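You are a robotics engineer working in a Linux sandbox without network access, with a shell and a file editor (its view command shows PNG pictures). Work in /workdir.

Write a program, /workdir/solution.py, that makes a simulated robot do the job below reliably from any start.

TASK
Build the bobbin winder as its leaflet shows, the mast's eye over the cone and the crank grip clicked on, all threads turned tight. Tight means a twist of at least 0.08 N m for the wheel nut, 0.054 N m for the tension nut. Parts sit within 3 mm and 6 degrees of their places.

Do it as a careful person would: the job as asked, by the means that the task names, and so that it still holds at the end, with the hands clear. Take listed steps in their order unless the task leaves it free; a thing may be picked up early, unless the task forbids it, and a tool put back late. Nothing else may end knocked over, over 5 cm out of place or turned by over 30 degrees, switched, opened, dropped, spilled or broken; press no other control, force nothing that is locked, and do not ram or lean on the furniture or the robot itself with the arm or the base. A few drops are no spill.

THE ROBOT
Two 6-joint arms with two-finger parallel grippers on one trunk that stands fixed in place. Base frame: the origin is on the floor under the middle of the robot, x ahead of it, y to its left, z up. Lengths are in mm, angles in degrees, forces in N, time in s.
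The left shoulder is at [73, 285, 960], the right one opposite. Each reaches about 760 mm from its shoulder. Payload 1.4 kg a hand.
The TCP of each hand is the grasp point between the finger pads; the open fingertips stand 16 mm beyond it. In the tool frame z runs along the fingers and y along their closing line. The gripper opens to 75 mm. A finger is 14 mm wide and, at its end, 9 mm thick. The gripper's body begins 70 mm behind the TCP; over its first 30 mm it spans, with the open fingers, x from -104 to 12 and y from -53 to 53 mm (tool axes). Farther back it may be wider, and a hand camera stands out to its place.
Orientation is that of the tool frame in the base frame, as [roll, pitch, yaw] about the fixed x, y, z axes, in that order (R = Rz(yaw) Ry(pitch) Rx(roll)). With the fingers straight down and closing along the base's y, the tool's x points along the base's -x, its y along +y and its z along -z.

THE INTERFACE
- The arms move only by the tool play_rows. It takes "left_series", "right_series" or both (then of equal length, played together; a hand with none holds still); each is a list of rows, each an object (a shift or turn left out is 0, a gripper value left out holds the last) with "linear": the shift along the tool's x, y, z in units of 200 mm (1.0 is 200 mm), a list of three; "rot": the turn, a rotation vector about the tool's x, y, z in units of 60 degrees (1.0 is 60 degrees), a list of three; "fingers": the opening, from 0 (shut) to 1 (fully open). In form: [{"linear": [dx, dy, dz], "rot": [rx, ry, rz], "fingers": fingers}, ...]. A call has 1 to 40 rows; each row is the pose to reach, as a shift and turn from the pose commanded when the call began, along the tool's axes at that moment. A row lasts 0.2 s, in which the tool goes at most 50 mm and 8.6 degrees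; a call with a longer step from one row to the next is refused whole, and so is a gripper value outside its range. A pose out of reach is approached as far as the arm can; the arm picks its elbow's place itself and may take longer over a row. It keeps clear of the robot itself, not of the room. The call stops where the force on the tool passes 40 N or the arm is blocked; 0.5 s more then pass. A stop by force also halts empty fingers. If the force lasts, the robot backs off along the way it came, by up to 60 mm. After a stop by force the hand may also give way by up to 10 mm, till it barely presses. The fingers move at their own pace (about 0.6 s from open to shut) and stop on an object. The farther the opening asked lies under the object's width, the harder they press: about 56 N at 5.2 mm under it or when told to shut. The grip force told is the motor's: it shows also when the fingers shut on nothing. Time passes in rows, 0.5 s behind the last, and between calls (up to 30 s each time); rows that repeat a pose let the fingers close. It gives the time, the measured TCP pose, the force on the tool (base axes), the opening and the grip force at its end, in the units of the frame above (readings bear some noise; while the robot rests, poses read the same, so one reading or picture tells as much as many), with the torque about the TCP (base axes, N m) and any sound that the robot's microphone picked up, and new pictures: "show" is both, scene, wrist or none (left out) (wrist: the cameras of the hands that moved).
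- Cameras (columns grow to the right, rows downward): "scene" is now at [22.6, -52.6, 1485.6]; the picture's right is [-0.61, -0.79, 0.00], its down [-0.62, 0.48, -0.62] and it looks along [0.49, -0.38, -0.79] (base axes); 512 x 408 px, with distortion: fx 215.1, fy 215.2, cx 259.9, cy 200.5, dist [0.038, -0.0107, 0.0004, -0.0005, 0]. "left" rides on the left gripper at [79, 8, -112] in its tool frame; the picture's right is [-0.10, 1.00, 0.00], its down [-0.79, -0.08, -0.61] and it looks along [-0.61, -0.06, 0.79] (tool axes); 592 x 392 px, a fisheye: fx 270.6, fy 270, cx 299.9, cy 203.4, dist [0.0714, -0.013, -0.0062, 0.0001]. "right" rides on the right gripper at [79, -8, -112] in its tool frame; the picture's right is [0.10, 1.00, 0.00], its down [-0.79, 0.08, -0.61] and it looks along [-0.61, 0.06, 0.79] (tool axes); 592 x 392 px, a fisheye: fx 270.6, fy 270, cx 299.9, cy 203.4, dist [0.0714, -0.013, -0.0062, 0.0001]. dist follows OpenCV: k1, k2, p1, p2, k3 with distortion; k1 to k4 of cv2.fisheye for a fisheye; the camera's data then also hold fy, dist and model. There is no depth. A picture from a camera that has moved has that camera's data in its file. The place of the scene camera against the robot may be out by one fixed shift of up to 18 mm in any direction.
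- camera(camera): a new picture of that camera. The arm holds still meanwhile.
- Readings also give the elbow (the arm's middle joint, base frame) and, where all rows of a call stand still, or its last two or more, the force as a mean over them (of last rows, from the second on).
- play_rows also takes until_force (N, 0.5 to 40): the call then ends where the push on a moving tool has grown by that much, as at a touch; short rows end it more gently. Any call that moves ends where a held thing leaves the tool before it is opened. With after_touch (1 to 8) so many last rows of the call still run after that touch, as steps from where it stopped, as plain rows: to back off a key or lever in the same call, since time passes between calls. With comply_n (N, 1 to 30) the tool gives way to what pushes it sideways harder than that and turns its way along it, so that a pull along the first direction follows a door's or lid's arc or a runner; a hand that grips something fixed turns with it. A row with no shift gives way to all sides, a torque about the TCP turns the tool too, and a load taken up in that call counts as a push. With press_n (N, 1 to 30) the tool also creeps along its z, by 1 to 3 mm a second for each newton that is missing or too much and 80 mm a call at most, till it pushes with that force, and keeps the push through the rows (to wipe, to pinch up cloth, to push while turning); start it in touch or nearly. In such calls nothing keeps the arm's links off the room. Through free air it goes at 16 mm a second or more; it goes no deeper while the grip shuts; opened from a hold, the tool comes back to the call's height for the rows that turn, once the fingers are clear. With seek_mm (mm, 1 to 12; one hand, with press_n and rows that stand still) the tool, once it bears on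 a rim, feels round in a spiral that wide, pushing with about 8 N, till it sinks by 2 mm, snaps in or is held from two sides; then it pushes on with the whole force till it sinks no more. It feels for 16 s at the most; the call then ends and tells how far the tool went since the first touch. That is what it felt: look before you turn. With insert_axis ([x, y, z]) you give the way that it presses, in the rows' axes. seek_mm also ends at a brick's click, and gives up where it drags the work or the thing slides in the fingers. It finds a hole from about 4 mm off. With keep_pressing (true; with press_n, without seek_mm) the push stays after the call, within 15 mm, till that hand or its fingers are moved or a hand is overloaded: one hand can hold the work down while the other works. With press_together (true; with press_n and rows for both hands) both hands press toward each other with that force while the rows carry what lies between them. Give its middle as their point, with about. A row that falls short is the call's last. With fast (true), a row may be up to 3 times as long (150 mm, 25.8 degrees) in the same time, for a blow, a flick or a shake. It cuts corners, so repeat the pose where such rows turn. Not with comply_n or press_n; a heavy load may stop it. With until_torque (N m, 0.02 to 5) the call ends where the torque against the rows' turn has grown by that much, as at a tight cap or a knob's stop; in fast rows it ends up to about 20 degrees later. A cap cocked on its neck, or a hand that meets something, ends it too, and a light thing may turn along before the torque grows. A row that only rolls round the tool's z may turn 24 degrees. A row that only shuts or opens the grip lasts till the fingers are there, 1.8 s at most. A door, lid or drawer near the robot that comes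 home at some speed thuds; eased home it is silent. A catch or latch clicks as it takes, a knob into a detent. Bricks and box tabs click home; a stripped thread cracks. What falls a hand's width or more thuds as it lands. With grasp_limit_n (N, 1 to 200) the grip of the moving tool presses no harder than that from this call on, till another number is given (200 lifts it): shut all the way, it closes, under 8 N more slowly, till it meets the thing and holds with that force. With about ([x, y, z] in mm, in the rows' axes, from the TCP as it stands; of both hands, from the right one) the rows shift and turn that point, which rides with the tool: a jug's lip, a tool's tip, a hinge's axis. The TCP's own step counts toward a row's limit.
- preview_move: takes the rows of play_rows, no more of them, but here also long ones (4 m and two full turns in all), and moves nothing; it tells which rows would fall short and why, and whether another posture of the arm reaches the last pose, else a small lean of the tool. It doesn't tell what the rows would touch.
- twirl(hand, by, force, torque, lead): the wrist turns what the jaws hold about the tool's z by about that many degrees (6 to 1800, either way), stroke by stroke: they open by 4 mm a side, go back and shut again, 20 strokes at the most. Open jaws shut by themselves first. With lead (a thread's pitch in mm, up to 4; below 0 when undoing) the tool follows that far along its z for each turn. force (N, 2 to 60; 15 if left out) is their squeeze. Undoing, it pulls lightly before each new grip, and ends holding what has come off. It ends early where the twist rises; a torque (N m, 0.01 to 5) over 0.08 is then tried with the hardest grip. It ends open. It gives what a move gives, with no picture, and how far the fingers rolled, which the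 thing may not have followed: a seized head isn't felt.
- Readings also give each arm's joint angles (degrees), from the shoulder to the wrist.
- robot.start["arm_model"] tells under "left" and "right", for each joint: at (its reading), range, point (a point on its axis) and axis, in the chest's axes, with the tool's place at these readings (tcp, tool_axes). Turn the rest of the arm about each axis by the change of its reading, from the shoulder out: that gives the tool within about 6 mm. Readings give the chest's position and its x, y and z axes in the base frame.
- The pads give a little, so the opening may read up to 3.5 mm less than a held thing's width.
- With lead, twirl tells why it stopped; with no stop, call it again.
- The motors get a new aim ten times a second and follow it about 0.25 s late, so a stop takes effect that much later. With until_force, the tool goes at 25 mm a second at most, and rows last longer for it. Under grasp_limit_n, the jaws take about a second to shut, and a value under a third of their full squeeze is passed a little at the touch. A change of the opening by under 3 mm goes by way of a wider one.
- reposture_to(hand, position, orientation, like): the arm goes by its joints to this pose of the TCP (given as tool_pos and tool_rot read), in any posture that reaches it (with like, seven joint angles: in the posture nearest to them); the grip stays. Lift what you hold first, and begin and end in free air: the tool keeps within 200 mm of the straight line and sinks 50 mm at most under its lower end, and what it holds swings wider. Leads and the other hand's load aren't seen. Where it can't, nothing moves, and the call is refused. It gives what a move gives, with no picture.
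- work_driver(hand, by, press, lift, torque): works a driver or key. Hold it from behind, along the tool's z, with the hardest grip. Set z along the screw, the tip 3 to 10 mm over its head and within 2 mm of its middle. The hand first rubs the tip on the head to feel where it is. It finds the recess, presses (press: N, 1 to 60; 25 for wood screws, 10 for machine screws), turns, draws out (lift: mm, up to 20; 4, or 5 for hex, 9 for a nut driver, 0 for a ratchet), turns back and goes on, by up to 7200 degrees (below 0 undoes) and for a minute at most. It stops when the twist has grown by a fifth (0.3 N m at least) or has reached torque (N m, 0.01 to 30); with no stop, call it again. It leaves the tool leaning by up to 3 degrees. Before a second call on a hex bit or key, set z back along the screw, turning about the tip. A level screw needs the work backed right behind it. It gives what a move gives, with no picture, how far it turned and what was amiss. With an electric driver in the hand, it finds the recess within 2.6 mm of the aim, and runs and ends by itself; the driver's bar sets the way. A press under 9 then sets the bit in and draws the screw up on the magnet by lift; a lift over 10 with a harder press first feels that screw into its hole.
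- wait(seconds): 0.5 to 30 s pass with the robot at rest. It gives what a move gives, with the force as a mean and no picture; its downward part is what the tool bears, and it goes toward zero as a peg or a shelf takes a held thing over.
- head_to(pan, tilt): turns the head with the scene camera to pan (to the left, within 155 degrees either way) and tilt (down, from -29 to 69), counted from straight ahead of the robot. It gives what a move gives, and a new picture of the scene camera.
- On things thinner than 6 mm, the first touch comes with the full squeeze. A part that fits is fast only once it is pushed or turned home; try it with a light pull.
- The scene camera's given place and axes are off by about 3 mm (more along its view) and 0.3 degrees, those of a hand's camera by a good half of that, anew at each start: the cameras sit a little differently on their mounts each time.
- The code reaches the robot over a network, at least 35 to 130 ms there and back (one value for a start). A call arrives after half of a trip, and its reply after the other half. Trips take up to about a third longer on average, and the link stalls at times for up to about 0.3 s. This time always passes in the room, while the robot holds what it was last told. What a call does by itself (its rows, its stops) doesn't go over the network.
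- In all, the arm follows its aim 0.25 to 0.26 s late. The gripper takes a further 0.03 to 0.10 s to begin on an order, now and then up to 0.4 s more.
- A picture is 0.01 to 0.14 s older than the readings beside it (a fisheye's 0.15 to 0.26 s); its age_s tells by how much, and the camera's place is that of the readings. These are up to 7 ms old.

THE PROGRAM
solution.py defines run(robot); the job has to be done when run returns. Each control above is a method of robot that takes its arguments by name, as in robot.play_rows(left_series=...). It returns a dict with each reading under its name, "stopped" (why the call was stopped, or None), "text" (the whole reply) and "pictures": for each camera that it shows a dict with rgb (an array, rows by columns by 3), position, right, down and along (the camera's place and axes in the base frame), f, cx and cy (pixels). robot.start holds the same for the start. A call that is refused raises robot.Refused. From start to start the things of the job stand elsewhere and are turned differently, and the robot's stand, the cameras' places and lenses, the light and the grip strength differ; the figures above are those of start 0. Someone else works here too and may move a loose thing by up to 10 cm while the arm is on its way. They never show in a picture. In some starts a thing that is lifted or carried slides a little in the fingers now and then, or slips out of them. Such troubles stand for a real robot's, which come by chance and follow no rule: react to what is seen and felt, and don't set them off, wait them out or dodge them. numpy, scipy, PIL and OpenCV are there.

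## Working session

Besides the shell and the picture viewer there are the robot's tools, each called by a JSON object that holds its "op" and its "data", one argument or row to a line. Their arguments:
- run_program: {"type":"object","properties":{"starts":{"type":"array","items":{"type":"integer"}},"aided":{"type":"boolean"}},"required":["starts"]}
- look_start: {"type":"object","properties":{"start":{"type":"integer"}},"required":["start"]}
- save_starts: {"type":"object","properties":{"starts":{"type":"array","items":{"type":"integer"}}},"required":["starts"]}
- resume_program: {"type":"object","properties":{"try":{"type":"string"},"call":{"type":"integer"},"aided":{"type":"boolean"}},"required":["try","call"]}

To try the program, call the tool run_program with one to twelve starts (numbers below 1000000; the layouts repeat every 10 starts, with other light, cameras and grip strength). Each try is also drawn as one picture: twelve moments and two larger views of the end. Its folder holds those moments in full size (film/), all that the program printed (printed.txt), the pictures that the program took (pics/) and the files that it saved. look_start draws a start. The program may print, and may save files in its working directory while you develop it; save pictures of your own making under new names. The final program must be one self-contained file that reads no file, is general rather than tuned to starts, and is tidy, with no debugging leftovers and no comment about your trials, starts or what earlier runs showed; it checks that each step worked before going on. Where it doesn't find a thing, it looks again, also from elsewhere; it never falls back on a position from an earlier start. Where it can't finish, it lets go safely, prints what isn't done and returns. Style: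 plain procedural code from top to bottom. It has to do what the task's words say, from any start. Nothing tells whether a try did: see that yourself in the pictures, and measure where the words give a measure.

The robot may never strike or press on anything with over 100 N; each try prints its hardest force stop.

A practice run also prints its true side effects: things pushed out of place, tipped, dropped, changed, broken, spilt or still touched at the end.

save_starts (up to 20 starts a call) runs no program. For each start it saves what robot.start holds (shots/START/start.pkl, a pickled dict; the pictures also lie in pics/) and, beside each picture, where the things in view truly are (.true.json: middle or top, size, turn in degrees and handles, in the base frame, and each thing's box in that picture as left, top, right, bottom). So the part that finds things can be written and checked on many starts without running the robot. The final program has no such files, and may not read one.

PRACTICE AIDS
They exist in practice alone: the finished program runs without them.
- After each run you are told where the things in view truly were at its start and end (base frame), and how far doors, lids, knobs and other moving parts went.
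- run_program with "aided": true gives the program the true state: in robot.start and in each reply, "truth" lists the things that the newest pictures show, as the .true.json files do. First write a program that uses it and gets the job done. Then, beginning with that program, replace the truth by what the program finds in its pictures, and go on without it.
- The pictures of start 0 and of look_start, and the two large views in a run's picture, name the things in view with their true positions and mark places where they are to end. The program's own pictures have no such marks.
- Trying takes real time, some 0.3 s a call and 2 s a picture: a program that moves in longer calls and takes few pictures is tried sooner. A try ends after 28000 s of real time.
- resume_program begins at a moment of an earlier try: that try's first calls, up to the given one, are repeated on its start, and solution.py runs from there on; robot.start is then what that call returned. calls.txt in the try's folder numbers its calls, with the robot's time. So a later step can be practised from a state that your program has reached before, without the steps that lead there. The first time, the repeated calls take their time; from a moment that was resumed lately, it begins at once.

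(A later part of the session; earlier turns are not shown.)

```bash
cd /workdir && cat src/g_plan.py
```

```text
# ------------------------------------------------------------------ choosing a grasp

# For each kind: its width where it is held, and how far over its foot the fingers' lowest corner may be.
GRIPS = {"washer": (22, [-2]), "wheel": (26, [13]), "wheel nut": (22, [2]), "crank grip": (17, [17]),
         "spindle": (18, [12]), "tyre": (27, [2]), "bobbin": (20, [1]), "disc": (26, [-2]), "spring": (11, [4]),
         "tension nut": (18, [2]), "rod": (6, [35, 50, 65]), "seat": (20, [10]), "cone": (29, [45, 62]),
         "mast": (4, [48, 70, 95, 120])}
TALL = ("crank grip", "spindle", "spring", "rod", "cone")       # these fall over easily
EYE_HOLD = 60.0     # farther than this from the mast's stem, the fingers hold its flat eye
MAST_ARM_HOLDS = [SHAPES["mast"][2].T @ shift(0, 0, along) for along in (10, 25, 40, EYE_HOLD + 2)]
TILTS, SPINS = np.r_[-150:-20:10, -20:60:5, 60:151:10], np.arange(0, 360, 10.0)
PAD = 9.0           # from the TCP to the middle of the fingertips
MARGIN = 14.0       # by which the fingers open wider than a part
LIFT = 40.0
HOPELESS = 200.0    # a cost at which a move isn't tried


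def grasps_of(part, T):
    """Tool poses in the frame of a part at T, by hold and tilt, and by spin."""
    holds = [shift(0, 0, low) for low in GRIPS[part.kind][1]] + (MAST_ARM_HOLDS if part.kind == "mast" else [])
    holds = np.array([hold @ turn("z", heading((T @ hold)[2])) for hold in holds])
    height = 7 * (abs(np.cos(np.radians(TILTS))) + abs(np.sin(np.radians(TILTS))))
    tilted = shift(0, 0, height) @ pointing(0, TILTS) @ shift(0, 0, -PAD)
    return (holds[:, None, None] @ turn("z", SPINS) @ tilted[:, None]).reshape(-1, len(SPINS), 4, 4)


def off_axis(grasps):
    return norm(apply(grasps, [(0, 0, PAD)])[..., 0, :2], axis=-1)


def floor_under(points, below, part):
    """The height of the table, or of the highest flat top lower than below, under each point."""
    floor = np.full(points.shape[:-1], TABLE)
    for thing in job.things:
        for s in placed(thing.shape[:1], thing.T) if thing is not part and upright(thing) else ():
            if s.r[0] + s.half.min() > 20:
                top = s.T[2, 3] + s.z[1]
                over = norm(np.maximum(abs(apply(inv(s.T), points)[..., :2]) - s.half, 0), axis=-1) < s.r[0] + 2
                floor = np.where(over & (top < below), np.maximum(floor, top), floor)
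    return floor


def over_floor(tools, part):
    """How far the tools must be raised to clear what the part lies on, and how far the fingertips then reach under their middle."""
    half = GRIPS[part.kind][0] / 2
    tips = apply(tools, [(x, side * (half + y), 16) for y in (1, 5 + MARGIN / 2) for side in (1, -1) for x in (7, -7)]
                 + [(x, side * (half + 8 + MARGIN / 2), z) for side in (1, -1) for x, z in FINGER_STEPS])
    middle = apply(tools, [(0, 0, PAD)])[..., 2]
    floor = floor_under(tips, middle + 2, part)
    lift = np.maximum((floor - tips[..., 2]).max(-1), 0)
    higher = np.maximum(tips[..., :2, 2].min(-1), tips[..., 2:4, 2].min(-1))
    return lift, np.maximum(middle[..., 0], floor.max(-1) + 3) - lift - higher


def tools_for(part, T, grasps):
    return shift(0, 0, over_floor(T @ grasps, part)[0]) @ T @ grasps


def backed_off(tools):
    return shift(0, 0, 12) @ tools @ shift(0, 0, -40)


def crowding(middles, radii, slabs):
    """The cost of coming near the slabs; the first axis counts the poses along one way."""
    return 30 * np.sum(np.exp(-np.maximum(clearance(middles, radii, slabs, 15.0).min(0), -12) / 3) - np.exp(-5), -1)


def opening(part):
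    return GRIPS[part.kind][0] + MARGIN


def rate_tools(hand, tools, width, rise, slabs, own=()):
    """The cost of coming to each tool pose at this opening, and of going up from it by rise."""
    ways = np.array([shift(0, 0, 4) @ tools, tools @ shift(0, 0, -18), backed_off(tools)]
                    + [shift(0, 0, up) @ tools for up in np.linspace(0, rise, int(rise / 30) + 2)[1:]])
    q = joints_for(hand, ways)
    room, cost = room_in_joints(hand, q).min(0), np.full(tools.shape[:-2], np.inf)
    fine = (room > 0) & (tools[..., 2, 2] < 0.1)
    for some in np.array_split(np.flatnonzero(fine), fine.sum() // 400 + 1) if fine.any() else ():
        joints, count = q.reshape(len(ways), -1, 6)[:, some], 2 * len(FINGER_BALLS)
        middles, radii = arm_balls(hand, joints, hand_balls(width))
        cost.flat[some] = (crowding(middles[..., :count, :], radii[:count], slabs[1:]) + crowding(middles[:3], radii, own)
                           + crowding(middles[..., count:, :], radii[count:] + 3, slabs)
                           + np.maximum(8 - room.flat[some], 0) ** 2 / 3 + np.sum((joints[0, :, 4:] / (45, 75)) ** 2, -1))
    return cost


def rate_sight(hand, tools, spots, part):
    """The cost of what stands between the hand's camera and these spots."""
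    eyes = (tools @ mount(hand))[..., :3, 3]
    return 1.5 * np.maximum(8 - sight_gaps(eyes, spots[..., None, :], obstacles(skip=[part], room=False)), 0)


def pinch_on_arm(grasps):
    """How far the fingers that shut on the mast's stem would push its arm aside, and so turn it."""
    x, y, z = np.moveaxis(apply(inv(grasps), [(*share * MAST_EYE, MAST_TOP) for share in (0.05, 0.1, 0.15, 0.2, 0.3)]), -1, 0)
    depth = np.max([np.minimum(np.minimum(x - front, 7 - x), end - z) for front, end in FINGER_STEPS], 0)
    return np.clip(depth + 4, 0, abs(y)).max(-1)


def rate_taking(hand, part, T, skip=(), to_mount=False):
    """The grasps with which a part at T can be taken, and their costs."""
    grasps = grasps_of(part, T)
    if to_mount:
        grasps = grasps[rate_aiming(hand, part, grasps).min(1) < 50]
    lift, bite = over_floor(T @ grasps, part)
    tools, cost, fine = shift(0, 0, lift) @ T @ grasps, np.full(bite.shape, np.inf), bite > 0.3
    cost[fine] = 40 * np.exp(-bite[fine] / 1.2) + rate_tools(
        hand, tools[fine], opening(part), LIFT, obstacles(hand, [part, *skip], parked=True), slabs_of([(s, 0) for s in placed(part.shape, T)]))
    cost += (off_axis(grasps) / 20) ** 2 + 60 * (off_axis(grasps) > EYE_HOLD) * (1 - grasps[..., 2, 1] ** 2)
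    if part.kind == "mast":
        cost += (off_axis(grasps) < 5) * 4 * pinch_on_arm(grasps) ** 2
    for missed in part.missed:
        cost += 25 * (norm((tools - missed)[..., :3, :3], axis=(-2, -1)) < 0.6)
    fine = cost < HOPELESS
    if fine.any():
        cost[fine] += rate_sight(hand, tools[fine], apply(tools[fine], [(0, 0, PAD)])[:, 0], part)
    if len(part.shape) == 1:
        fine &= cost == cost.min(1, keepdims=True)
    order = np.argsort(cost[fine])[:200]
    return grasps[fine][order], cost[fine][order]


def rate_aiming(hand, part, grasps):
    """The cost of guiding a part's foot in these grasps: the camera must show it, steeply, but past the fingers and the cone's own top."""
    eye = grasps @ mount(hand)
    slant = np.degrees(np.arccos(unit(eye[..., :3, 3])[..., 2]))
    sideways, down, _ = np.moveaxis(unit(inv(eye)[..., :3, 3]), -1, 0)
    lowest = -0.15 if part.kind == "mast" else 0.15
    return ((slant / 55) ** 8 + (part.kind == "cone") * 2 * np.maximum(25 - slant, 0) + (norm(grasps[..., :3, 3], axis=-1) / 50) ** 2
            + (off_axis(grasps) / 3) ** 2 + 200 * np.maximum(np.maximum(down - lowest, -0.55 - down), np.maximum(abs(sideways) - 0.4, 0)))


def rate_putting(hand, part, grasps, goal):
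    """The cost of bringing the part to each of the goal's poses (columns) in each grasp (rows)."""
    tools = goal.poses @ grasps[:, None]
    cost = rate_tools(hand, tools, opening(part), goal.rise, obstacles(hand, [part], parked=True)) + goal.costs
    fine = cost < HOPELESS
    if goal.step and fine.any():
        up = shift(0, 0, goal.step.mouth - goal.step.rest + 4)
        cost[fine] += rate_sight(hand, up @ tools[fine], (up @ goal.poses[0])[:3, 3], part)
        cost += rate_aiming(hand, part, grasps)[:, None]
    return cost


def with_stroke(cost):
    """Adds to the cost of each spin that of turning on clockwise from it."""
    ahead = np.maximum.accumulate([np.roll(cost, k, -1) for k in range(1, 17)])
    return cost + 0.6 * np.minimum(ahead - np.minimum(cost, HOPELESS), 60).clip(0).mean(0)


def rate_carrying(part, T, goal):
    """For each of the goal's poses, the best plan to bring the part there from T."""
    plans = [Record(cost=np.inf, to=to) for to in goal.poses]
    for hand in HANDS:
        grasps, taking = rate_taking(hand, part, T, to_mount=goal.step and part.kind == "mast")
        if len(grasps):
            putting = rate_putting(hand, part, grasps, goal)
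            costs = taking[:, None] + (with_stroke(putting) if goal.step and goal.step.twist else putting)
            for plan, column in zip(plans, costs.T):
                if column.min() < plan.cost:
                    vars(plan).update(cost=column.min(), hand=hand, grasp=grasps[np.argmin(column)])
    return plans


def cheapest(plans):
    return min(plans, key=lambda plan: plan.cost, default=Record(cost=np.inf))


def rate_turning(mast, goal):
    """For each way round that the mast can stand in its socket, the cost of lifting it out and in again until it stands right."""
    moves = np.array([[plan.cost + 20 for plan in rate_carrying(mast, T, goal)] for T in goal.poses])
    costs = np.array([0, 150, 150, 150.0])
    for _ in range(3):
        costs = np.minimum(costs, (moves + costs).min(1))
    return costs


def goal_of(step, part):
    """The poses in which a step may leave its part, with their costs and the height to come down from."""
    yaws, costs = SPINS, 0.0
    if step.kind == "wheel":
        yaws = np.arange(100.0, 261, 20)
        costs = (abs(wrap(heading(job.base.T[:3, 0]) + yaws - heading(-job.base.T[:3, 3]))) / 60) ** 2
    if step.kind == "mast":
        yaws = np.arange(0, 360, 90.0)
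    place = apply(first(step.host).T, (*step.at, step.rest))
    goal = Record(poses=pose(job.base.T[:3, :3], place) @ turn("z", yaws), costs=costs, rise=step.top - step.rest + 15, step=step)
    if step.kind == "mast":
        goal.costs = part.turning = rate_turning(part, goal) if part.turning is None else part.turning
    return goal


def free_places(part, count):
    """A goal of some poses in which the part can rest on the table, away from everything else."""
    rests = turn("z", np.arange(0, 360, 20))
    if part.kind == "mast":
        rests = (rests[:, None] @ shift(-90, 0, 5.6) @ turn("y", 91)
                 @ turn("z", np.array([94, -94, 120, -120]) - heading(MAST_EYE))).reshape(-1, 4, 4)
    x, y = np.meshgrid(np.arange(-400, -20, 20.0), np.arange(60 - job.wall, -10, 20.0))
    poses = (job.bench @ shift(x.ravel(), y.ravel(), 0)[:, None] @ rests).reshape(-1, 4, 4)
    poses[:, 2, 3] += TABLE - job.bench[2, 3]
    poses = np.random.default_rng(len(job.sightings)).permutation(poses)[:4000]
    balls = part_balls(part.shape)
    middles = apply(poses, balls[:, :3])
    gaps = clearance(middles, balls[:, 3], obstacles(skip=[part])[1:], 70.0).min(-1)
    reach = np.min([norm(middles.mean(1) - shoulder(hand), axis=-1) for hand in HANDS], 0)
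    costs = 40 * np.exp(-gaps / 14) + 100 * (~on_bench(middles, 25).all(1) | (middles[..., 0].min(1) < 270) | (gaps < 12))
    chosen = np.argsort(np.round((costs + ((reach - 460) / 60) ** 2) / 5), kind="stable")[:count]
    raised = (part.kind == "mast") * (apply(poses[chosen], [(*MAST_EYE, MAST_TOP)])[:, 0, 2] > TABLE + 20)
    return Record(poses=poses[chosen], costs=costs[chosen] + 30 * raised, rise=LIFT, step=None)


def plan_detour(part, goal):
    """The best plan to lay the part down elsewhere; with a goal, its cost includes that of taking the part on from there."""
    plans = sorted(rate_carrying(part, part.T, free_places(part, 100)), key=lambda plan: plan.cost)
    plans = [plan for plan in plans[:40] if plan.cost < min(plans[0].cost + 40, HOPELESS)]
    for plan in plans:
        plan.cost += min(cheapest(rate_carrying(part, plan.to, goal)).cost, HOPELESS) if goal else 0.0
    return cheapest(plans)


def taking_cost(part, T, skip=()):
    return min(np.min(rate_taking(hand, part, T, skip)[1], initial=HOPELESS) for hand in HANDS)


def plan_drag(part):
    """The best plan to set the shut fingertips on a flat part, and to draw it over the table to a handier place."""
    spots = apply(part.T, [(0, 0, part.shape[0].z[-1])])
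    if part.kind == "mast":
        spots = apply(part.T, [(0, 0, 36), (0, 0, 22), (*MAST_EYE, MAST_TOP), (0, 0, 8)]) + np.outer((4.5, 4.5, 1, 4.5), UP)
    dislike = 12 * np.arange(len(spots)) + job.rng.uniform(0, 8 * job.attempt, len(spots))
    balls, ways = part_balls(placed(part.shape, part.T)), 80 * turn("z", np.arange(0, 360, 20))[:, :3, 0]
    swept = balls[:, :3] + np.linspace(0.3, 1.1, 4)[:, None, None, None] * ways[:, None]
    ends = spots.mean(0) + ways
    costs = (crowding(swept, balls[:, 3], obstacles(skip=[part])[1:]) + 200 * ~on_bench(ends, 40)
             + np.min([norm(ends - shoulder(hand), axis=1) for hand in HANDS], 0) / 4
             + 40 * np.exp(-(apply(inv(job.bench), ends)[:, 1] + job.wall) / 60))
    way, plans = ways[np.argmin(costs)], []
    yaw, tilt, roll = (a.ravel() for a in np.meshgrid(range(-60, 61, 15), [0, 15, 30, 40, 45, 50, 55], range(-90, 91, 30)))
    for hand in HANDS:
        turns = pointing(heading(spots[0] - shoulder(hand)) + yaw, tilt) @ turn("z", roll)
        corners = apply(turns, [(x, y, 16) for x in (7, -7) for y in (5, -5)])
        weights = np.exp(corners[..., 2:].min(1, keepdims=True) - corners[..., 2:])
        tools = pose(place=spots[:, None] - 0.03 * way - (weights * corners).sum(1) / weights.sum(1)) @ turns
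        slabs = obstacles(hand, [part], parked=True)
        cost = rate_tools(hand, tools, 0, 10, slabs) + rate_tools(hand, shift(*way) @ tools, 0, 10, slabs) + dislike[:, None]
        plans.append(Record(cost=cost.min(), hand=hand, way=way, tool=tools.reshape(-1, 4, 4)[np.argmin(cost)],
                            spot=spots[np.argmin(cost.min(1))]))
    return cheapest(plans)


def hindrance(part):
    """The loose thing that lies on the part or on the base, or badly hinders taking the part, or None."""
    balls, cost = part_balls(placed(part.shape, part.T)), taking_cost(part, part.T)
    over_base = np.vstack([part_balls(placed([bar((-110, y, 10), (120, y, 10), 6)], job.base.T)) for y in (-48, -24, 0, 24, 48)])
    balls = np.vstack([balls, over_base])
    for thing in sorted(job.things, key=lambda t: t.kind != "mast"):
        if thing is not part and thing.kind in GRIPS and thing.T is not None and thing.seat is None:
            slabs = slabs_of([(s, 0) for s in placed(thing.shape, thing.T)])
            on_top = clearance(balls[:, :3] + np.arange(4, 60, 5)[:, None, None] * UP, balls[:, 3], slabs).min() < 1
            near = norm(middle_of(thing) - middle_of(part)) < 220
            if on_top and not upright(thing) or near and cost > 30 and taking_cost(part, part.T, [thing]) < cost - 25:
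                return thing
    return None
```

```bash
cd /workdir && sed -n 1,400p src/h_handle.py
```

```text
# ------------------------------------------------------------------ making sure of a thing

HOLDERS = {"washer": "board", "disc": "board", "rod": "block"}


def recalibrate():
    calibrate()
    for thing in job.things:
        if thing.seat is not None:
            thing.T = job.base.T @ thing.seat


def find_base_again():
    """Looks for the base round its last place. If it has moved, the earlier sightings keep the old site."""
    views = []
    for distance, search in ((260, 20), (380, 110), (380, 110)):
        views.append(look_at(job.base.T[:3, 3] + PLATE * UP, distance, before=views))
        found = sight_base(views[-1], search, keep=False)
        if found.good:
            moved = step_of(inv(job.base.T) @ found.T)
            if norm(moved[2:5] * (2, 1, 1)) > 6:
                old = Record(T=job.base.T)
                for sighting in job.sightings:
                    sighting.site = old if sighting.site is job.base else sighting.site
                job.base.T = old.T @ motion(moved * (0, 0, 1, 1, 1, 0))
            remember(found, job.base)
            return recalibrate()
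    raise Trouble("the base was not found")


def check_holder(views, holder):
    """Looks whether the board or the block has been moved."""
    stood = holder.T
    if stood is not None:
        suppose(holder, stood, 4)
        if judge(views, holder, 8).rating > 0.62:
            return
    holder.T = None
    holder.T = holder.T if find(views, holder) else stood


def find_again(thing):
    """Looks for a thing that isn't where it was: round that place first, then all over the bench."""
    last, thing.T, thing.seat = thing.T, None, None
    holder = next((t for t in job.things if t.kind == HOLDERS.get(thing.kind)), None)
    views = [] if last is None else [look_at(np.r_[last[:2, 3], TABLE], 260)]
    for more in (list, scan_bench):
        views += more()
        if views and holder:
            check_holder(views, holder)
        if views and find(views, thing):
            return
    raise Trouble(f"the {thing.kind} was not found")


def inspect_mast(mast, hands):
    """Settles the lying mast's pose with three pictures by one hand, and anew if it lies elsewhere; tells whether it showed."""
    for _ in range(3):
        last, spot, views = mast.T, np.r_[middle_of(mast)[:2], TABLE + 8], []
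        for _ in range(3):
            views.append(look_at(spot, 230, [views[0].hand] if views else hands, views, [mast]))
        best = max(polish_mast(views, mast, last) + guesses_about(views, mast), default=Record(rating=0, T=last, doubt=mast.doubt),
                   key=lambda guess: guess.rating - min(norm((guess.T - last)[:3, 3]) / 250, 0.5) ** 2)
        mast.T, mast.doubt, hands = best.T, best.doubt, HANDS
        if best.rating < 0.65 or norm((middle_of(mast) - spot)[:2]) < 30:
            return best.rating > 0.72
    return False


def inspect(thing, hands=HANDS):
    """Makes sure of a loose thing's pose with a close look from above, and from another side if need be."""
    views = []
    if thing.kind == "mast":
        if thing.T is not None and inspect_mast(thing, hands):
            return
        find_again(thing)
        found = thing.T
        thing.T = thing.T if inspect_mast(thing, HANDS) else found
        return
    if thing.T is not None:
        suppose(thing, thing.T, 4, 2 if thing.kind == "rod" else 0.3)
        for _ in range(2):
            views.append(look_at(middle_of(thing), 190, hands, views, [thing]))
            if thing.kind == "wheel" and sight(views[-1], thing, 10).good:
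                turn_to_crank(views, thing)
            if sight(views[-1], thing, 10).good:
                return
    find_again(thing)


def anchor(view, keep=True, usual=np.eye(4)):
    """Corrects a picture's camera pose by the base in it, or else by the usual offset.

    Gives the base's offset as the arm reads it, and whether the base is missing where it should show.
    """
    found = sight_base(view, keep=keep)
    offset = found.T @ inv(job.base.T) if found.score > 0.5 and found.count > 25 else usual
    view.T = inv(offset) @ view.T
    return offset, found.score <= 0.5 and found.count > 90


def set_seat(thing, T):
    thing.T, thing.seat = T, inv(job.base.T) @ T


def sight_crank(view, within):
    """Corrects how the wheel on its axle is turned; tells whether the crank pin showed."""
    wheel = first("wheel")
    wheel.T = job.base.T @ shift(*AXLE, STEPS[1].rest) @ turn("z", heading(wheel.seat[:3, 0]))
    if not turn_to_crank([view], wheel, within):
        wheel.T = job.base.T @ wheel.seat
        return False
    set_seat(wheel, wheel.T)
    return True


def inspect_crank():
    views, wheel = [], first("wheel")
    for _ in range(3):
        views.append(look_at(middle_of(wheel) + 10 * UP, 190, HANDS, views, [wheel]))
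        anchor(views[-1])
        if sight_crank(views[-1], 180):
            return
    raise Trouble("the crank pin was not found")


def fit_seated(views, part, T):
    """Fits a part that should sit at T in all these pictures; gives its mean score and pose."""
    cover, play = others(part, T[:3, 3]), {"rod": 6.5, "mast": 3.0}.get(part.kind)
    doubt = {"cone": (1, 1, 1.5, 3, 3, 1), "mast": (0.7, 0.7, 4, 0.6, 0.6, 1)}.get(part.kind, (1, 1, 1.5, 0.6, 0.6, 1))
    T = leaning(views, part.shape, T, play, cover) if play else T
    fits = [fit(view, part.shape, T, doubt, 0, cover) for view in views]
    return Record(score=np.mean([found.score * (found.count > 15) for found in fits]),
                  T=T @ motion(np.mean([step_of(inv(T) @ found.T) for found in fits], 0)))


def rod_pose():
    return job.base.T @ shift(*HOLE, STEPS[11].rest)


def sight_rod(view):
    """Corrects how the rod leans in its wide hole, if the picture clearly shows another lean."""
    rod = first("rod")
    found, known = fit_seated([view], rod, rod_pose()), fit(view, rod.shape, rod.T, np.full(6, 0.3), 0, others(rod, rod.T[:3, 3]))
    if found.score > max(0.45, known.score + 0.1) and known.count > 40:
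        set_seat(rod, found.T)


def held_doubt(part, hand):
    """How a part may lie otherwise in the fingers, and the likeliest shift. A small part's distance hardly shows, and is kept."""
    ray = unit(part.grasped[:3, 3] - mount(hand)[:3, 3])
    likely, unlikely = 1.5 * np.cross(ray, (0, 1, 0)), 0.25 * ray
    if part.kind == "mast":
        likely, unlikely = 2 * part.axis, 0.5 * np.cross(part.axis, (0, 1, 0))
    if part.kind == "cone":
        likely, unlikely = 4 * part.axis, 2 * np.cross(part.axis, (0, 1, 0))
    moves = np.array([(0, 0, 0, *likely), (0, 0, 0, *unlikely), (0, 0, 0, 0, 1, 0), (0.5, 0, 0, 0, 0, 0), (0, 1, 0, 0, 0, 0), (0, 0, 0.5, 0, 0, 0)])
    steps = step_of(inv(part.grasped) @ shift(0, 0, PAD) @ motion(moves) @ shift(0, 0, -PAD) @ part.grasped)
    spin = np.diag([0, 0, 2.0 * (part.kind in ("mast", "wheel")), 0, 0, 0]) ** 2
    return steps.T @ steps + spin + 1e-4 * np.eye(6), likely


def sight_held(view, part, touching=False):
    """Corrects the pose of a part in the hand, which may have slid or, if it is long, swung there on the way."""
    if not has_hold(view.hand):
        raise Trouble(f"the {part.kind} has left the hand")
    T, (doubt, likely) = view.T @ inv(mount(view.hand)), held_doubt(part, view.hand)
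    cover, pads = others(part, T[:3, 3]), T @ shift(0, 0, PAD)
    starts = np.array([(share, side) for share in ((0, 1, -1, 2, -2) if part.kind in ("mast", "cone") else (0, 1, -1))
                       for side in ((0, 1.5, -1.5) if part.kind == "mast" else (0,))])
    fits = [fit(view, part.shape, T @ shift(*share * likely + (0, side, 0)) @ part.grasped, doubt, 0, cover) for share, side in starts]
    found = fits[np.argmax([f.score for f in fits] - abs(starts) @ (0.04, 0.02))]
    if found.score < 0.75 * part.clearness and not touching:
        swings = (0, -7, 7, -15, 15, -25, 25) if part.kind in ("mast", "cone", "rod", "wheel") else (0,)
        slips = [(down, angle) for down in (0, 3, 6, 10) for angle in swings]
        fits = [fit(view, part.shape, shift(0, 0, -down) @ pads @ turn("y", angle) @ inv(pads) @ T @ part.grasped, 2 * doubt, 0, cover)
                for down, angle in slips]
        again = fits[np.argmax([f.score for f in fits] - abs(np.array(slips)) @ (0.004, 0.006))]
        if again.score > max(found.score + 0.2, 0.5):
            part.slid += norm(((inv(T) @ again.T) - part.grasped)[:3, 3])
            found, part.grasped = again, inv(T) @ again.T
    part.in_hand = inv(T) @ found.T
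    return found


# ------------------------------------------------------------------ taking and laying down

def note_hold(part, before, grasp):
    """Notes a part's pose in the hand once the pads have closed: in their middle, and square to them."""
    pad = apply(grasp, (0, 0, PAD))
    axis = before[:3, :3] @ (UP if off_axis(grasp) < 5 else np.r_[MAST_EYE, 0])
    part.axis, part.clearness, part.slid = unit(axis * (1, 0, 1)), 0.5, 0.0
    square = aligned(axis, part.axis)
    if off_axis(grasp) > EYE_HOLD:
        square = aligned(before[:3, 2], np.sign(before[1, 2]) * np.array([0, 1.0, 0]))
    part.in_hand = part.grasped = shift(0, 0, PAD) @ square @ shift(0, -apply(before, pad)[1], -PAD) @ before


def approach(hand, part, grasp):
    """Brings the open fingers round the part by sight. A second look counts half, since the fingers then hide some of it."""
    height, touch = middle_of(part)[2], over_floor(part.T @ grasp, part)[0] > 1
    travel(hand, backed_off(tools_for(part, part.T, grasp)), opening(part))
    for search, share in ((8, 1.0), (0, 0.5)):
        seen, part.T = part.T, shift(0, 0, height - middle_of(part)[2]) @ part.T
        found = fit_thing(look(hand), part, search)
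        good = found.good or found.score > 0.55
        part.T = seen @ motion(good * share * step_of(inv(seen) @ found.T))
        if search and not good and part.seat is None:
            raise Trouble(f"the {part.kind} isn't where it was")
        target = shift(0, 0, 4 * touch) @ tools_for(part, part.T, grasp)
        if norm((tool(hand) - target)[:3, 3] * (1, 1, 1 - 0.6 * touch)) > 1.6:
            arrive(hand, target)
    if touch:
        land(hand, tools_for(part, part.T, grasp), PAD * UP, 2)
        relax(hand)


def pick(hand, part, grasp, lift=True):
    """Takes a part in this grasp, and lifts it. A grasp that fails is shunned from then on."""
    arm, width = job.arms[hand], GRIPS[part.kind][0]
    part.missed.append(part.T @ grasp)
    approach(hand, part, grasp)
    before = inv(tool(hand)) @ part.T
    grip(hand, 0)
    if not (has_hold(hand) and 0.6 * width - 2 < arm.width < 1.3 * width + 7):
        part.seat = None
        raise Trouble(f"the fingers missed the {part.kind}")
    part.missed.pop()
    note_hold(part, before, grasp)
    arm.holds = part
    if lift:
        part.seat = None
        slide(hand, shift(0, 0, LIFT) @ tool(hand), 8)
        part.clearness = sight_held(look(hand), part).score


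def back_away(hand):
    """Draws the hand a little away from where it is, on the freest of a few ways."""
    T = tool(hand)
    ways = np.array([backed_off(T), T @ shift(0, 0, -30), shift(0, 0, 35) @ T, shift(*25 * unit(shoulder(hand) - T[:3, 3]) + 12 * UP) @ T])
    gaps = gaps_at(hand, ways, job.arms[hand].width, obstacles(hand), load_of(hand)).min(-1)
    slide(hand, ways[np.argmax(np.minimum(gaps, 1))], 10)


def let_go(hand):
    """Opens the hand where it is and draws it away."""
    arm = job.arms[hand]
    relax(hand)
    if arm.holds:
        arm.holds.T = where(arm.holds)
    grip(hand, arm.width + MARGIN)
    arm.holds = None
    back_away(hand)


def lay_down(hand, part, T):
    """Lays the held part on the table in the pose T."""
    travel(hand, shift(0, 0, 25) @ T @ inv(part.in_hand))
    sight_held(look(hand), part)
    slide(hand, shift(0, 0, 6) @ T @ inv(part.in_hand), 6)
    land(hand, T @ inv(part.in_hand), PAD * UP, 2)
    let_go(hand)
    suppose(part, T, 3)


def put_away(hand):
    """Lays the held part on a free place."""
    part = job.arms[hand].holds
    places = free_places(part, 60)
    costs = rate_putting(hand, part, inv(part.in_hand)[None], places)[0]
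    if costs.min() > HOPELESS:
        raise Trouble(f"there is no place for the {part.kind}")
    lay_down(hand, part, places.poses[np.argmin(costs)])


def move_aside(part, plan):
    pick(plan.hand, part, plan.grasp)
    lay_down(plan.hand, part, plan.to)


def drag(part, plan):
    """Sets the shut fingertips on a part and draws it over the table."""
    hand, spot = plan.hand, apply(inv(part.T), plan.spot)
    travel(hand, backed_off(plan.tool), 0)
    suppose(part, part.T, 4, 1, 2)
    sight(look(hand), part, 8)
    land(hand, shift(*apply(part.T, spot) - plan.spot) @ plan.tool, 16 * UP, 3)
    force_through(hand, loaded(hand, pose(place=np.linspace(0, 1, 20)[:, None] * plan.way) @ tool(hand), 16 * UP, -4.5 * UP))
    part.T = shift(*0.85 * plan.way) @ part.T
    relax(hand)
    back_away(hand)


def fetch(part, step):
    """Takes the part in a grasp that suits its step. What hinders is laid aside; the part itself is dragged or laid elsewhere if need be."""
    for moves in range(6):
        goal = goal_of(step, part)
        if part.seat is None:
            nearest = cheapest(rate_carrying(part, part.T, goal) if part.T is not None else [])
            inspect(part, [nearest.hand] if nearest.cost < HOPELESS else HANDS)
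        else:
            suppose(part, part.T, 2, 0.5, 1)
        hinders = hindrance(part)
        if hinders:
            inspect(hinders)
            detour = plan_detour(hinders, None)
            if detour.cost < HOPELESS:
                move_aside(hinders, detour)
                continue
        plan = cheapest(rate_carrying(part, part.T, goal))
        awkward = plan.cost > 40 and part.seat is None
        pull = plan_drag(part) if awkward and part.kind not in TALL and part.T[2, 3] < TABLE + 10 else cheapest([])
        if pull.cost < HOPELESS and pull.cost + taking_cost(part, shift(*pull.way) @ part.T) + 15 + 15 * moves < taking_cost(part, part.T):
            drag(part, pull)
            continue
        detour = plan_detour(part, goal) if awkward else cheapest([])
        if detour.cost + 10 + 8 * moves < plan.cost:
            move_aside(part, detour)
        elif plan.cost < HOPELESS:
            pick(plan.hand, part, plan.grasp, part.seat is None or part.kind == "mast")
            return plan.hand
        elif pull.cost < HOPELESS:
            drag(part, pull)
        else:
            break
    raise Trouble(f"no hand can bring the {part.kind} to its place")


# ------------------------------------------------------------------ fitting a part on

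def plan_work(hand, part, step):
    """Chooses how the held part is turned on its way in, differently at each attempt, and how far a nut is turned in a stroke."""
    goal = goal_of(step, part)
    costs = rate_putting(hand, part, inv(part.in_hand)[None], goal)[0]
    best = np.argmin((with_stroke(costs) if step.twist else costs) + job.rng.uniform(0, 6 * job.attempt * (part.kind != "mast"), len(costs)))
    if costs[best] > HOPELESS:
        raise Trouble(f"the {part.kind} can't be brought to its place in this grasp")
    stroke = 10.0 * max(np.argmin(np.r_[costs[best - np.arange(1, 17)] < costs[best] + 25, False]), 4) if step.twist else 0.0
    T = where(part) if part.seat is not None and not step.twist else goal.poses[best]
    return Record(hand=hand, part=part, step=step, yaw=yaw_on_base(T), stroke=stroke, offset=np.eye(4), error=np.zeros(3),
                  watched=False, correction=np.zeros(6), mouth=mouth_of(step), seat=step.rest - step.mouth, clear={"crank grip": 20.0, "seat": 34.0}.get(step.kind, 14.0))


def yaw_on_base(T):
    return heading((inv(job.base.T) @ T)[:3, 0])


def mouth_of(step):
    return pose(job.base.T[:3, :3], apply(first(step.host).T, (*step.at, step.mouth)))


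def foot_of(work):
    """The place of the held part's foot, from the mouth."""
    return apply(inv(work.mouth) @ where(work.part) @ turn("z", -work.yaw), work.error)


def tool_over(work, place, turned=0.0):
    """The tool's pose with the held part's foot at this place, and turned clockwise by so many degrees."""
    return work.mouth @ pose(place=place) @ turn("z", -turned) @ shift(*-work.error) @ turn("z", work.yaw) @ inv(work.part.in_hand)


def watch(work):
    """Brings the other hand to where its camera best shows the held mast's distance and turn; tells whether it got there."""
    hand, T = other(work.hand), where(work.part)
    tools = viewpoints(hand, apply(work.mouth, 60 * UP), (200, 240, 290, 350, 420, 500), False, 120)
    if not len(tools):
        return False
    eyes, cost = (tools @ mount(hand))[:, :3, 3], (joints_for(hand, tools)[:, 5] / 130) ** 2
    slabs = obstacles(room=False) + ball_slabs(*arm_balls(work.hand, joints_for(work.hand, tool(work.hand)), hand_balls(4)))
    ray, sweep = unit(T[:3, 3] - (tool(work.hand) @ mount(work.hand))[:3, 3]), unit(T[:3, :3] @ np.cross(UP, (*MAST_EYE, 0)))
    for points, way, weight in (([(0, 0, -12), (0, 0, 10), (0, 0, 35)], ray, 1), ([(*MAST_EYE * k, MAST_TOP) for k in (0.7, 1)], sweep, 0.5)):
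        points = apply(T, points)
        free = np.mean([np.clip(sight_gaps(eyes, point, slabs) / 8 + 0.5, 0, 1) for point in points], 0)
        cost += weight * norm(eyes - points[0], axis=1) / 300 / (free * norm(np.cross(unit(eyes - points[0]), way), axis=1) ** 2 + 0.2)
    try:
        go(hand, tools[np.argmin(cost)], 75)
    except Trouble:
        return False
    return True


def fit_along(view, shape, T, moves, cover):
    """Fits a shape that may lie off T by up to three times each of two moves."""
    shares = np.stack(np.meshgrid(*[np.linspace(-3, 3, 31)] * 2), -1).reshape(-1, 2)
    scores = outline_strength(view, shape, T, T @ motion(shares @ moves), cover) * np.exp(-np.sum(shares ** 2, 1) / 40)
    return fit_edges(view, lambda at: visible_edges(view, shape, at, cover), T @ motion(shares[np.argmax(scores)] @ moves),
                     moves.T @ moves + 0.7 ** 2 * np.eye(6), (3, 3, 2, 2), T)


def sight_from_side(work):
    """Corrects what the holding hand's camera leaves open about the mast: its foot's distance, and its turn about the stem."""
    view, mast, held = look(other(work.hand)), work.part, inv(work.offset) @ tool(work.hand)
    base, T = sight_base(view, 20, keep=False), held @ mast.in_hand
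    view.T = job.base.T @ inv(base.T) @ view.T
    ray, swing = unit((inv(T) @ held @ mount(work.hand))[:3, 3]), step_of(inv(mast.in_hand) @ turn("y", 1.5) @ mast.in_hand)
    cover = others(mast, T[:3, 3]) + [solid([(r, -r), (r, r)], at=held @ shift(x, y, z)) for x, y, z, r in hand_balls(4)]
    for piece, move, told in ((mast.shape[:2], (0, 0, 0, *2.5 * ray), (1, 1, 0, 1, 1, 1)), (mast.shape[2:], (0, 0, 8, 0, 0, 0), (0, 0, 1, 0, 0, 0))):
        found = fit_along(view, piece, T, np.array([move, swing]), cover)
```

```bash
cd /workdir && sed -n 401,800p src/h_handle.py
```

```text
        trust = base.good * (found.count > 25) * np.clip((found.score - 0.45) / 0.2, 0, 0.7)
        work.correction += trust * np.array(told) * (step_of(inv(T) @ found.T) - work.correction)
    mast.in_hand = mast.in_hand @ motion(work.correction)


def measure(work, touching=False):
    """Corrects the mouth, and the part's pose in the hand, by a new picture; gives the foot's place."""
    view = look(work.hand)
    work.offset, missing = anchor(view, not touching, work.offset)
    above = foot_of(work)[2] > work.clear - 8
    if missing and above:
        raise Trouble("the base isn't where it was")
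    if above and work.part.kind == "crank grip":
        sight_crank(view, 40)
    if above and work.part.kind == "seat":
        sight_rod(view)
    sight_held(view, work.part, touching)
    if work.watched:
        sight_from_side(work)
    work.mouth = work.offset @ mouth_of(work.step)
    return foot_of(work)


def bear_down(work, newtons):
    push_down(work.hand, work.part.in_hand[:3, 3], newtons)


def rub(work, middle, radius, newtons=2.5):
    """Presses the part down and rubs its foot to and fro through this middle, in all directions."""
    beat = np.arange(1, 40)[:, None] * np.pi / 3
    angle = beat / 13 + job.rng.uniform(0, np.pi)
    way = np.hstack([np.cos(angle), np.sin(angle), 0 * angle]) * (beat < beat[-1])
    twist = (3 * radius - 1) * np.sin(beat[:, 0] * 4 / 13) * (work.part.kind == "mast")
    tools = pose(place=radius * np.sin(beat) * way) @ tool_over(work, (*middle[:2], foot_of(work)[2]), twist)
    force_through(work.hand, loaded(work.hand, tools, work.part.in_hand[:3, 3], newtons * (0.2 * np.cos(beat - 0.5) * way - UP)))


def withdraw(work):
    """Lifts the part off the mouth, gently. If it doesn't come, it counts as mounted."""
    relax(work.hand)
    foot = foot_of(work)
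    for height in np.linspace(foot[2], work.clear, int((work.clear - foot[2]) / 9) + 2)[1:]:
        press(work.hand, tool_over(work, (*foot[:2], height), turned_by(work)), 3)
        if foot_of(work)[2] < height - 11:
            set_seat(work.part, inv(work.offset) @ where(work.part))
            raise Trouble(f"the {work.part.kind} is stuck")
    work.part.seat = None


def is_astray(work):
    foot = foot_of(work)
    return norm(foot[:2]) > {"spring": 5.5, "mast": 8}.get(work.part.kind, 12) or foot[2] < work.seat - 7


def has_entered(work):
    if -3.5 < foot_of(work)[2] < -2:
        bear_down(work, 4)
    return foot_of(work)[2] < -3.5 and not (work.part.kind == "mast" and is_astray(work))


def lower_cone(work):
    """The cone's wide mouth needs no search: it is led down by sight and centred on its seat. Tells whether it got there."""
    aim, start = np.zeros(3), foot_of(work)[2] - work.seat
    for height in [h for h in (50, 32, 16, 5) if h < start + 6] + [-1, 4, -1, 4, -1]:
        press(work.hand, tool_over(work, aim + (work.seat + height) * UP), 4)
        foot = measure(work, True)
        if foot[2] - work.seat > height + 8:
            return False
        if height < 0 and norm(foot[:2]) < 1.3:
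            break
        aim = np.clip(aim - 0.6 * foot, -4, 4) * (1, 1, 0)
    return True


def lower(work):
    """Lowers the entered part bit by bit; where it snags, it is pressed harder and rubbed.

    Tells whether it got to its seat or, the first time, so far in that it can be left to drop there.
    """
    kind, snags = work.part.kind, 0
    if kind == "seat":
        set_seat(first("rod"), rod_pose())
        work.mouth = work.offset @ mouth_of(work.step)
    middle = np.clip(0.5 * foot_of(work), -1.5, 1.5) * (1, 1, 0) * (kind != "seat")
    for _ in range(30):
        before = foot_of(work)[2]
        if before - work.seat > 3:
            press(work.hand, tool_over(work, middle + max(before - 9, work.seat - 1) * UP), 3)
            if before - foot_of(work)[2] > 3:
                continue
        bear_down(work, (4 if before - work.seat < 5 else 3) + 2 * snags)
        foot = measure(work, True)
        if foot[2] - work.seat < 1.8 - min(GRIPS[kind][1][0], 0) + 0.5 * snags:
            return not is_astray(work)
        if before - foot[2] < 2:
            snags += 1
            if snags > (3 if foot[2] < -6 else 1):
                return foot[2] < (-14 if kind == "mast" else -8) and not is_astray(work) and work.part.seat is None
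            rub(work, middle * (snags % 2 == 0), 1.5 + 0.5 * snags, 2 + 0.5 * snags)
    return False


def has_clicked():
    return [sound for sound in job.heard if sound in ("heard: snap", "heard: pop")][-1:] == ["heard: snap"]


def click_on(work):
    """Presses the crank grip until it clicks; the wheel may have turned along."""
    for newtons in (4, 8, 14, 22):
        bear_down(work, newtons)
        if has_clicked():
            foot, wheel = measure(work, True), first("wheel")
            set_seat(wheel, wheel.T @ turn("z", heading(apply(inv(wheel.T) @ mouth_of(work.step), foot))))
            return True
    return False


def goes_home(work):
    """Whether the part that is pressed on the mouth has entered, and could then be brought to its seat."""
    return has_entered(work) and {"crank grip": click_on, "cone": lower_cone}.get(work.part.kind, lower)(work)


def turned_by(work):
    """How far the hand has turned clockwise from the start of its stroke."""
    return wrap(work.yaw - heading((inv(work.mouth) @ where(work.part))[:3, 0]) - 80) + 80


def swing(work, place, to, sink=0.0, newtons=0.0, **options):
    """Turns the hand about the nut's axis to this point of its stroke; meanwhile it sinks and presses."""
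    share = np.linspace(0, 1, int(abs(to - turned_by(work)) / 7.4) + 2)[1:]
    tools = tool_over(work, place - sink * share[:, None] * UP, to + (turned_by(work) - to) * (1 - share))
    return force_through(work.hand, loaded(work.hand, tools, work.part.in_hand[:3, 3], -newtons * UP), **options)


def holds_fast(work):
    """Tries with a light pull whether the nut has caught its thread."""
    relax(work.hand)
    before = measure(work, True)
    press(work.hand, shift(0, 0, 9) @ tool(work.hand))
    return measure(work, True)[2] - before[2] < 2.5


def catches(work, middle):
    """Turns the nut that is pressed on the thread by a stroke; tells whether it has caught."""
    rub(work, middle, 1.0)
    swing(work, np.r_[middle[:2], foot_of(work)[2]], work.stroke, newtons=2.5)
    return holds_fast(work)


def tighten(work):
    """Turns the nut that has caught, stroke by stroke, until the twist rises early in a stroke that follows a stop."""
    hand, nut, stopped = work.hand, work.part, False
    relax(hand)
    place = foot_of(work) * (0.5, 0.5, 1)
    for _ in range(int(4500 / work.stroke)):
        set_seat(nut, mouth_of(work.step) @ shift(0, 0, place[2]))
        grip(hand, GRIPS[nut.kind][0] + 10)
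        swing(work, place, 0)
        grip(hand, 0, 35)
        if job.arms[hand].width < 0.7 * GRIPS[nut.kind][0]:
            break
        reply = swing(work, place, work.stroke, work.stroke / 360, until_torque=2.5 * work.step.twist)
        if reply["stopped"] and stopped and turned_by(work) < 60 and measure(work, True)[2] - work.seat < 3:
            return
        stopped, place[2] = bool(reply["stopped"]), max(place[2] - turned_by(work) / 360, work.seat - 0.5)
    raise Trouble(f"the {nut.kind} didn't get tight")


def likeliest(errors, belief):
    """The middle of the densest cluster of weighted errors."""
    near = np.exp(-0.5 * np.sum((errors[:300, None, :2] - errors[:, :2]) ** 2, -1) / 0.7 ** 2) * belief
    weights = near[np.argmax(near.sum(1))]
    return weights @ errors / weights.sum()


def likely_errors(work):
    """Samples of how far the held part's foot may lie from where it seems: mostly along the camera's ray, or where the mast swings."""
    T, along, aside = inv(work.mouth) @ tool(work.hand), 1.2 + 0.3 * work.part.slid, 0.35
    way = unit(foot_of(work) - (T @ mount(work.hand))[:3, 3])
    if work.part.kind == "mast":
        way, along, aside = np.cross(T[:3, 1], UP), along + 0.8, 0.7
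    return aside * job.rng.standard_t(3, (2000, 3)) + along * job.rng.standard_t(3, (2000, 1)) * way


def search_mouth(work):
    """Lands the held part on the mouth, and rubs it over the rim where it doesn't drop in; tells whether it went home or caught.

    A picture hardly tells how far along the camera's ray the part lies. The height of a touch does, and each miss
    rules some errors out.
    """
    hand, twist, errors = work.hand, work.step.twist, likely_errors(work)
    belief, drift = np.ones(len(errors)), np.zeros(3)
    for attempt in range(7):
        follow(hand, way_down(hand, tool_over(work, 5 * UP - drift), 7))
        if not attempt:
            drift = np.clip(0.5 * measure(work), -1.5, 1.5) * (1, 1, 0)
        land(hand, tool_over(work, -drift), work.part.in_hand[:3, 3], 2.5)
        if not twist and goes_home(work):
            return True
        foot = measure(work, True)
        drift = np.clip(drift + 0.4 * foot, -2.5, 2.5) * (1, 1, 0)
        belief = belief * (np.exp(-0.5 * ((foot - work.error + errors)[:, 2] - 0.1) ** 2 / 0.7 ** 2) + 0.1)
        work.error, middle = likeliest(errors, belief), -0.5 * drift
        if twist and norm(foot_of(work)[:2]) < 2 and catches(work, middle):
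            return True
        for radius in (2, 2.7) if not twist and foot_of(work)[2] > -5 else ():
            rub(work, middle, radius + 0.2 * attempt)
            if goes_home(work):
                return True
            middle = np.clip(middle - 0.6 * foot_of(work), -3.5, 3.5)
        belief = belief * (1 - 0.6 * np.exp(-0.5 * np.sum((errors - work.error)[:, :2] ** 2, 1) / (0.6 if twist else 1.0) ** 2))
        work.error = likeliest(errors, belief)
        withdraw(work)
        slide(hand, tool_over(work, work.clear * UP), 14)
        measure(work)
    return False


def put_on(work):
    """Brings the held part to its seat, from where it already is if it has been let go there; a nut only onto its thread."""
    step, job.heard = work.step, []
    if work.part.seat is not None:
        measure(work, True)
        if holds_fast(work) if step.twist else goes_home(work):
            return
        withdraw(work)
    travel(work.hand, tool_over(work, (step.top - step.mouth + work.clear) * UP))
    work.watched = step.kind == "mast" and watch(work)
    measure(work)
    if not (lower_cone if step.kind == "cone" else search_mouth)(work):
        withdraw(work)
        raise Trouble(f"the {step.kind} didn't go on")


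def fit_mounted(views, part, step, yaw):
    """Fits of a part that was let go over its place: resting there, and ever higher up."""
    rests = mouth_of(step) @ shift(0, 0, step.rest - step.mouth) @ turn("z", yaw + np.arange(0, 360, 90 if part.kind == "mast" else 360))
    fits = [fit_seated(views, part, T) for T in rests]
    best = np.argmax([found.score + 0.05 * (found is fits[0]) for found in fits])
    return [fits[best]] + [fit_seated(views, part, rests[best] @ shift(0, 0, rise)) for rise in np.arange(3, 2 + step.mouth - step.rest, 3)]


def is_seated(part, step, views):
    """Looks from up to three sides whether the part that was let go sits in its place; if not, notes where it is."""
    yaw = 90 * np.round(yaw_on_base(part.T) / 90) if part.kind == "mast" else yaw_on_base(part.T)
    rest, tall = mouth_of(step) @ shift(0, 0, step.rest - step.mouth) @ turn("z", yaw), part.kind in ("rod", "cone", "mast")
    for count in (1, 2, 3):
        set_seat(part, rest)
        if len(views) < count:
            views.append(look_at(middle_of(part), 200 + 40 * tall, HANDS, views, [part], 1 - 0.35 * tall))
        anchor(views[-1])
        if count > 1 or part.kind not in ("rod", "mast"):
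            fits = fit_mounted(views, part, step, yaw)
            best = max(fits, key=lambda found: found.score + 0.12 * (found is fits[0]))
            if best.score > 0.42 and norm((best.T - rest)[:3, 3]) < (2 if part.kind == "cone" else 2.5):
                set_seat(part, best.T)
                return True
    guesses = []
    for T, doubt, search in [(best.T, 0.5, 0)] + [(rest, 8, 16)] * (not tall):
        suppose(part, T, doubt)
        guesses.append(judge(views, part, search))
    best = max(guesses, key=lambda guess: guess.rating)
    if best.rating > 0.52:
        set_seat(part, best.T)
        return norm((best.T - rest)[:3, 3]) < 2
    job.unknown = [(s, 0.0) for s in placed(part.shape, rest)]
    try:
        find_again(part)
    except Trouble:
        if tall:
            part.T = rest
            raise
        print(f"The {part.kind} shows poorly in its place, and nowhere else.")
        set_seat(part, rest)
    finally:
        job.unknown = []
    return part.seat is not None


def eye_is_over_cone(mast):
    return abs(yaw_on_base(mast.T)) < 45


def fit_on(part, step):
    """One attempt at a step of the leaflet; tells whether the part then sits in its place."""
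    hand = next((hand for hand in HANDS if job.arms[hand].holds is part), None)
    if not hand and part.seat is None and part.T is not None and norm((part.T - mouth_of(step))[:2, 3]) < 20:
        seated = is_seated(part, step, []) and not step.twist
    else:
        if step.host == "wheel" and not hand:
            inspect_crank()
        work = plan_work(hand or fetch(part, step), part, step)
        put_on(work)
        if step.twist:
            tighten(work)
        set_seat(part, mouth_of(step) @ shift(0, 0, work.seat) @ turn("z", work.yaw))
        let_go(work.hand)
        seated = step.kind == "crank grip" and has_clicked() or is_seated(part, step, [look(work.hand)])
    recalibrate()
    if step.kind == "crank grip":
        return seated and has_clicked()
    return seated and (step.kind != "mast" or eye_is_over_cone(part))


def recover(keep=None):
    """Gets both hands clear after trouble, and free of any part but keep."""
    for hand, arm in job.arms.items():
        part = arm.holds
        try:
            if part and part.seat is None and has_hold(hand):
                if part is not keep:
                    put_away(hand)
            elif part or not is_parked(hand):
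                let_go(hand)
        except Trouble as trouble:
            print(f"The {hand} hand didn't get clear: {trouble}")


def do_step(step):
    part = next(thing for thing in job.things if thing.kind == step.kind and not thing.done)
    for job.attempt in range(14):
        set_room(job.bench, job.leaflet, job.wall, max(7.0 - job.attempt, 2.0))
        try:
            if job.attempt:
                find_base_again()
            part.done = fit_on(part, step)
            if part.done:
                return
        except Trouble as trouble:
            print(f"Trying the {step.kind} again: {trouble}")
            recover(part if job.attempt % 2 == 0 or part.kind == "rod" else None)
    raise Trouble(f"the {step.kind} could not be fitted")


def get_ready():
    for job.attempt in range(4):
        try:
            find_parts(survey_room())
            job.unknown = []
            return
        except Trouble as trouble:
            print(f"Looking round again: {trouble}")
            recover()
    raise Trouble("the work place could not be surveyed")


def run(robot):
    to_do = list(STEPS)
    try:
        wake(robot)
        get_ready()
        while to_do:
            do_step(to_do[0])
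            to_do.pop(0)
    except Trouble as trouble:
        print(f"Not done ({trouble}):", ", ".join(step.kind for step in to_do))
        recover()
    for hand in HANDS:
        try:
            park(hand)
        except Trouble as trouble:
            print(f"The {hand} hand isn't parked: {trouble}")
```

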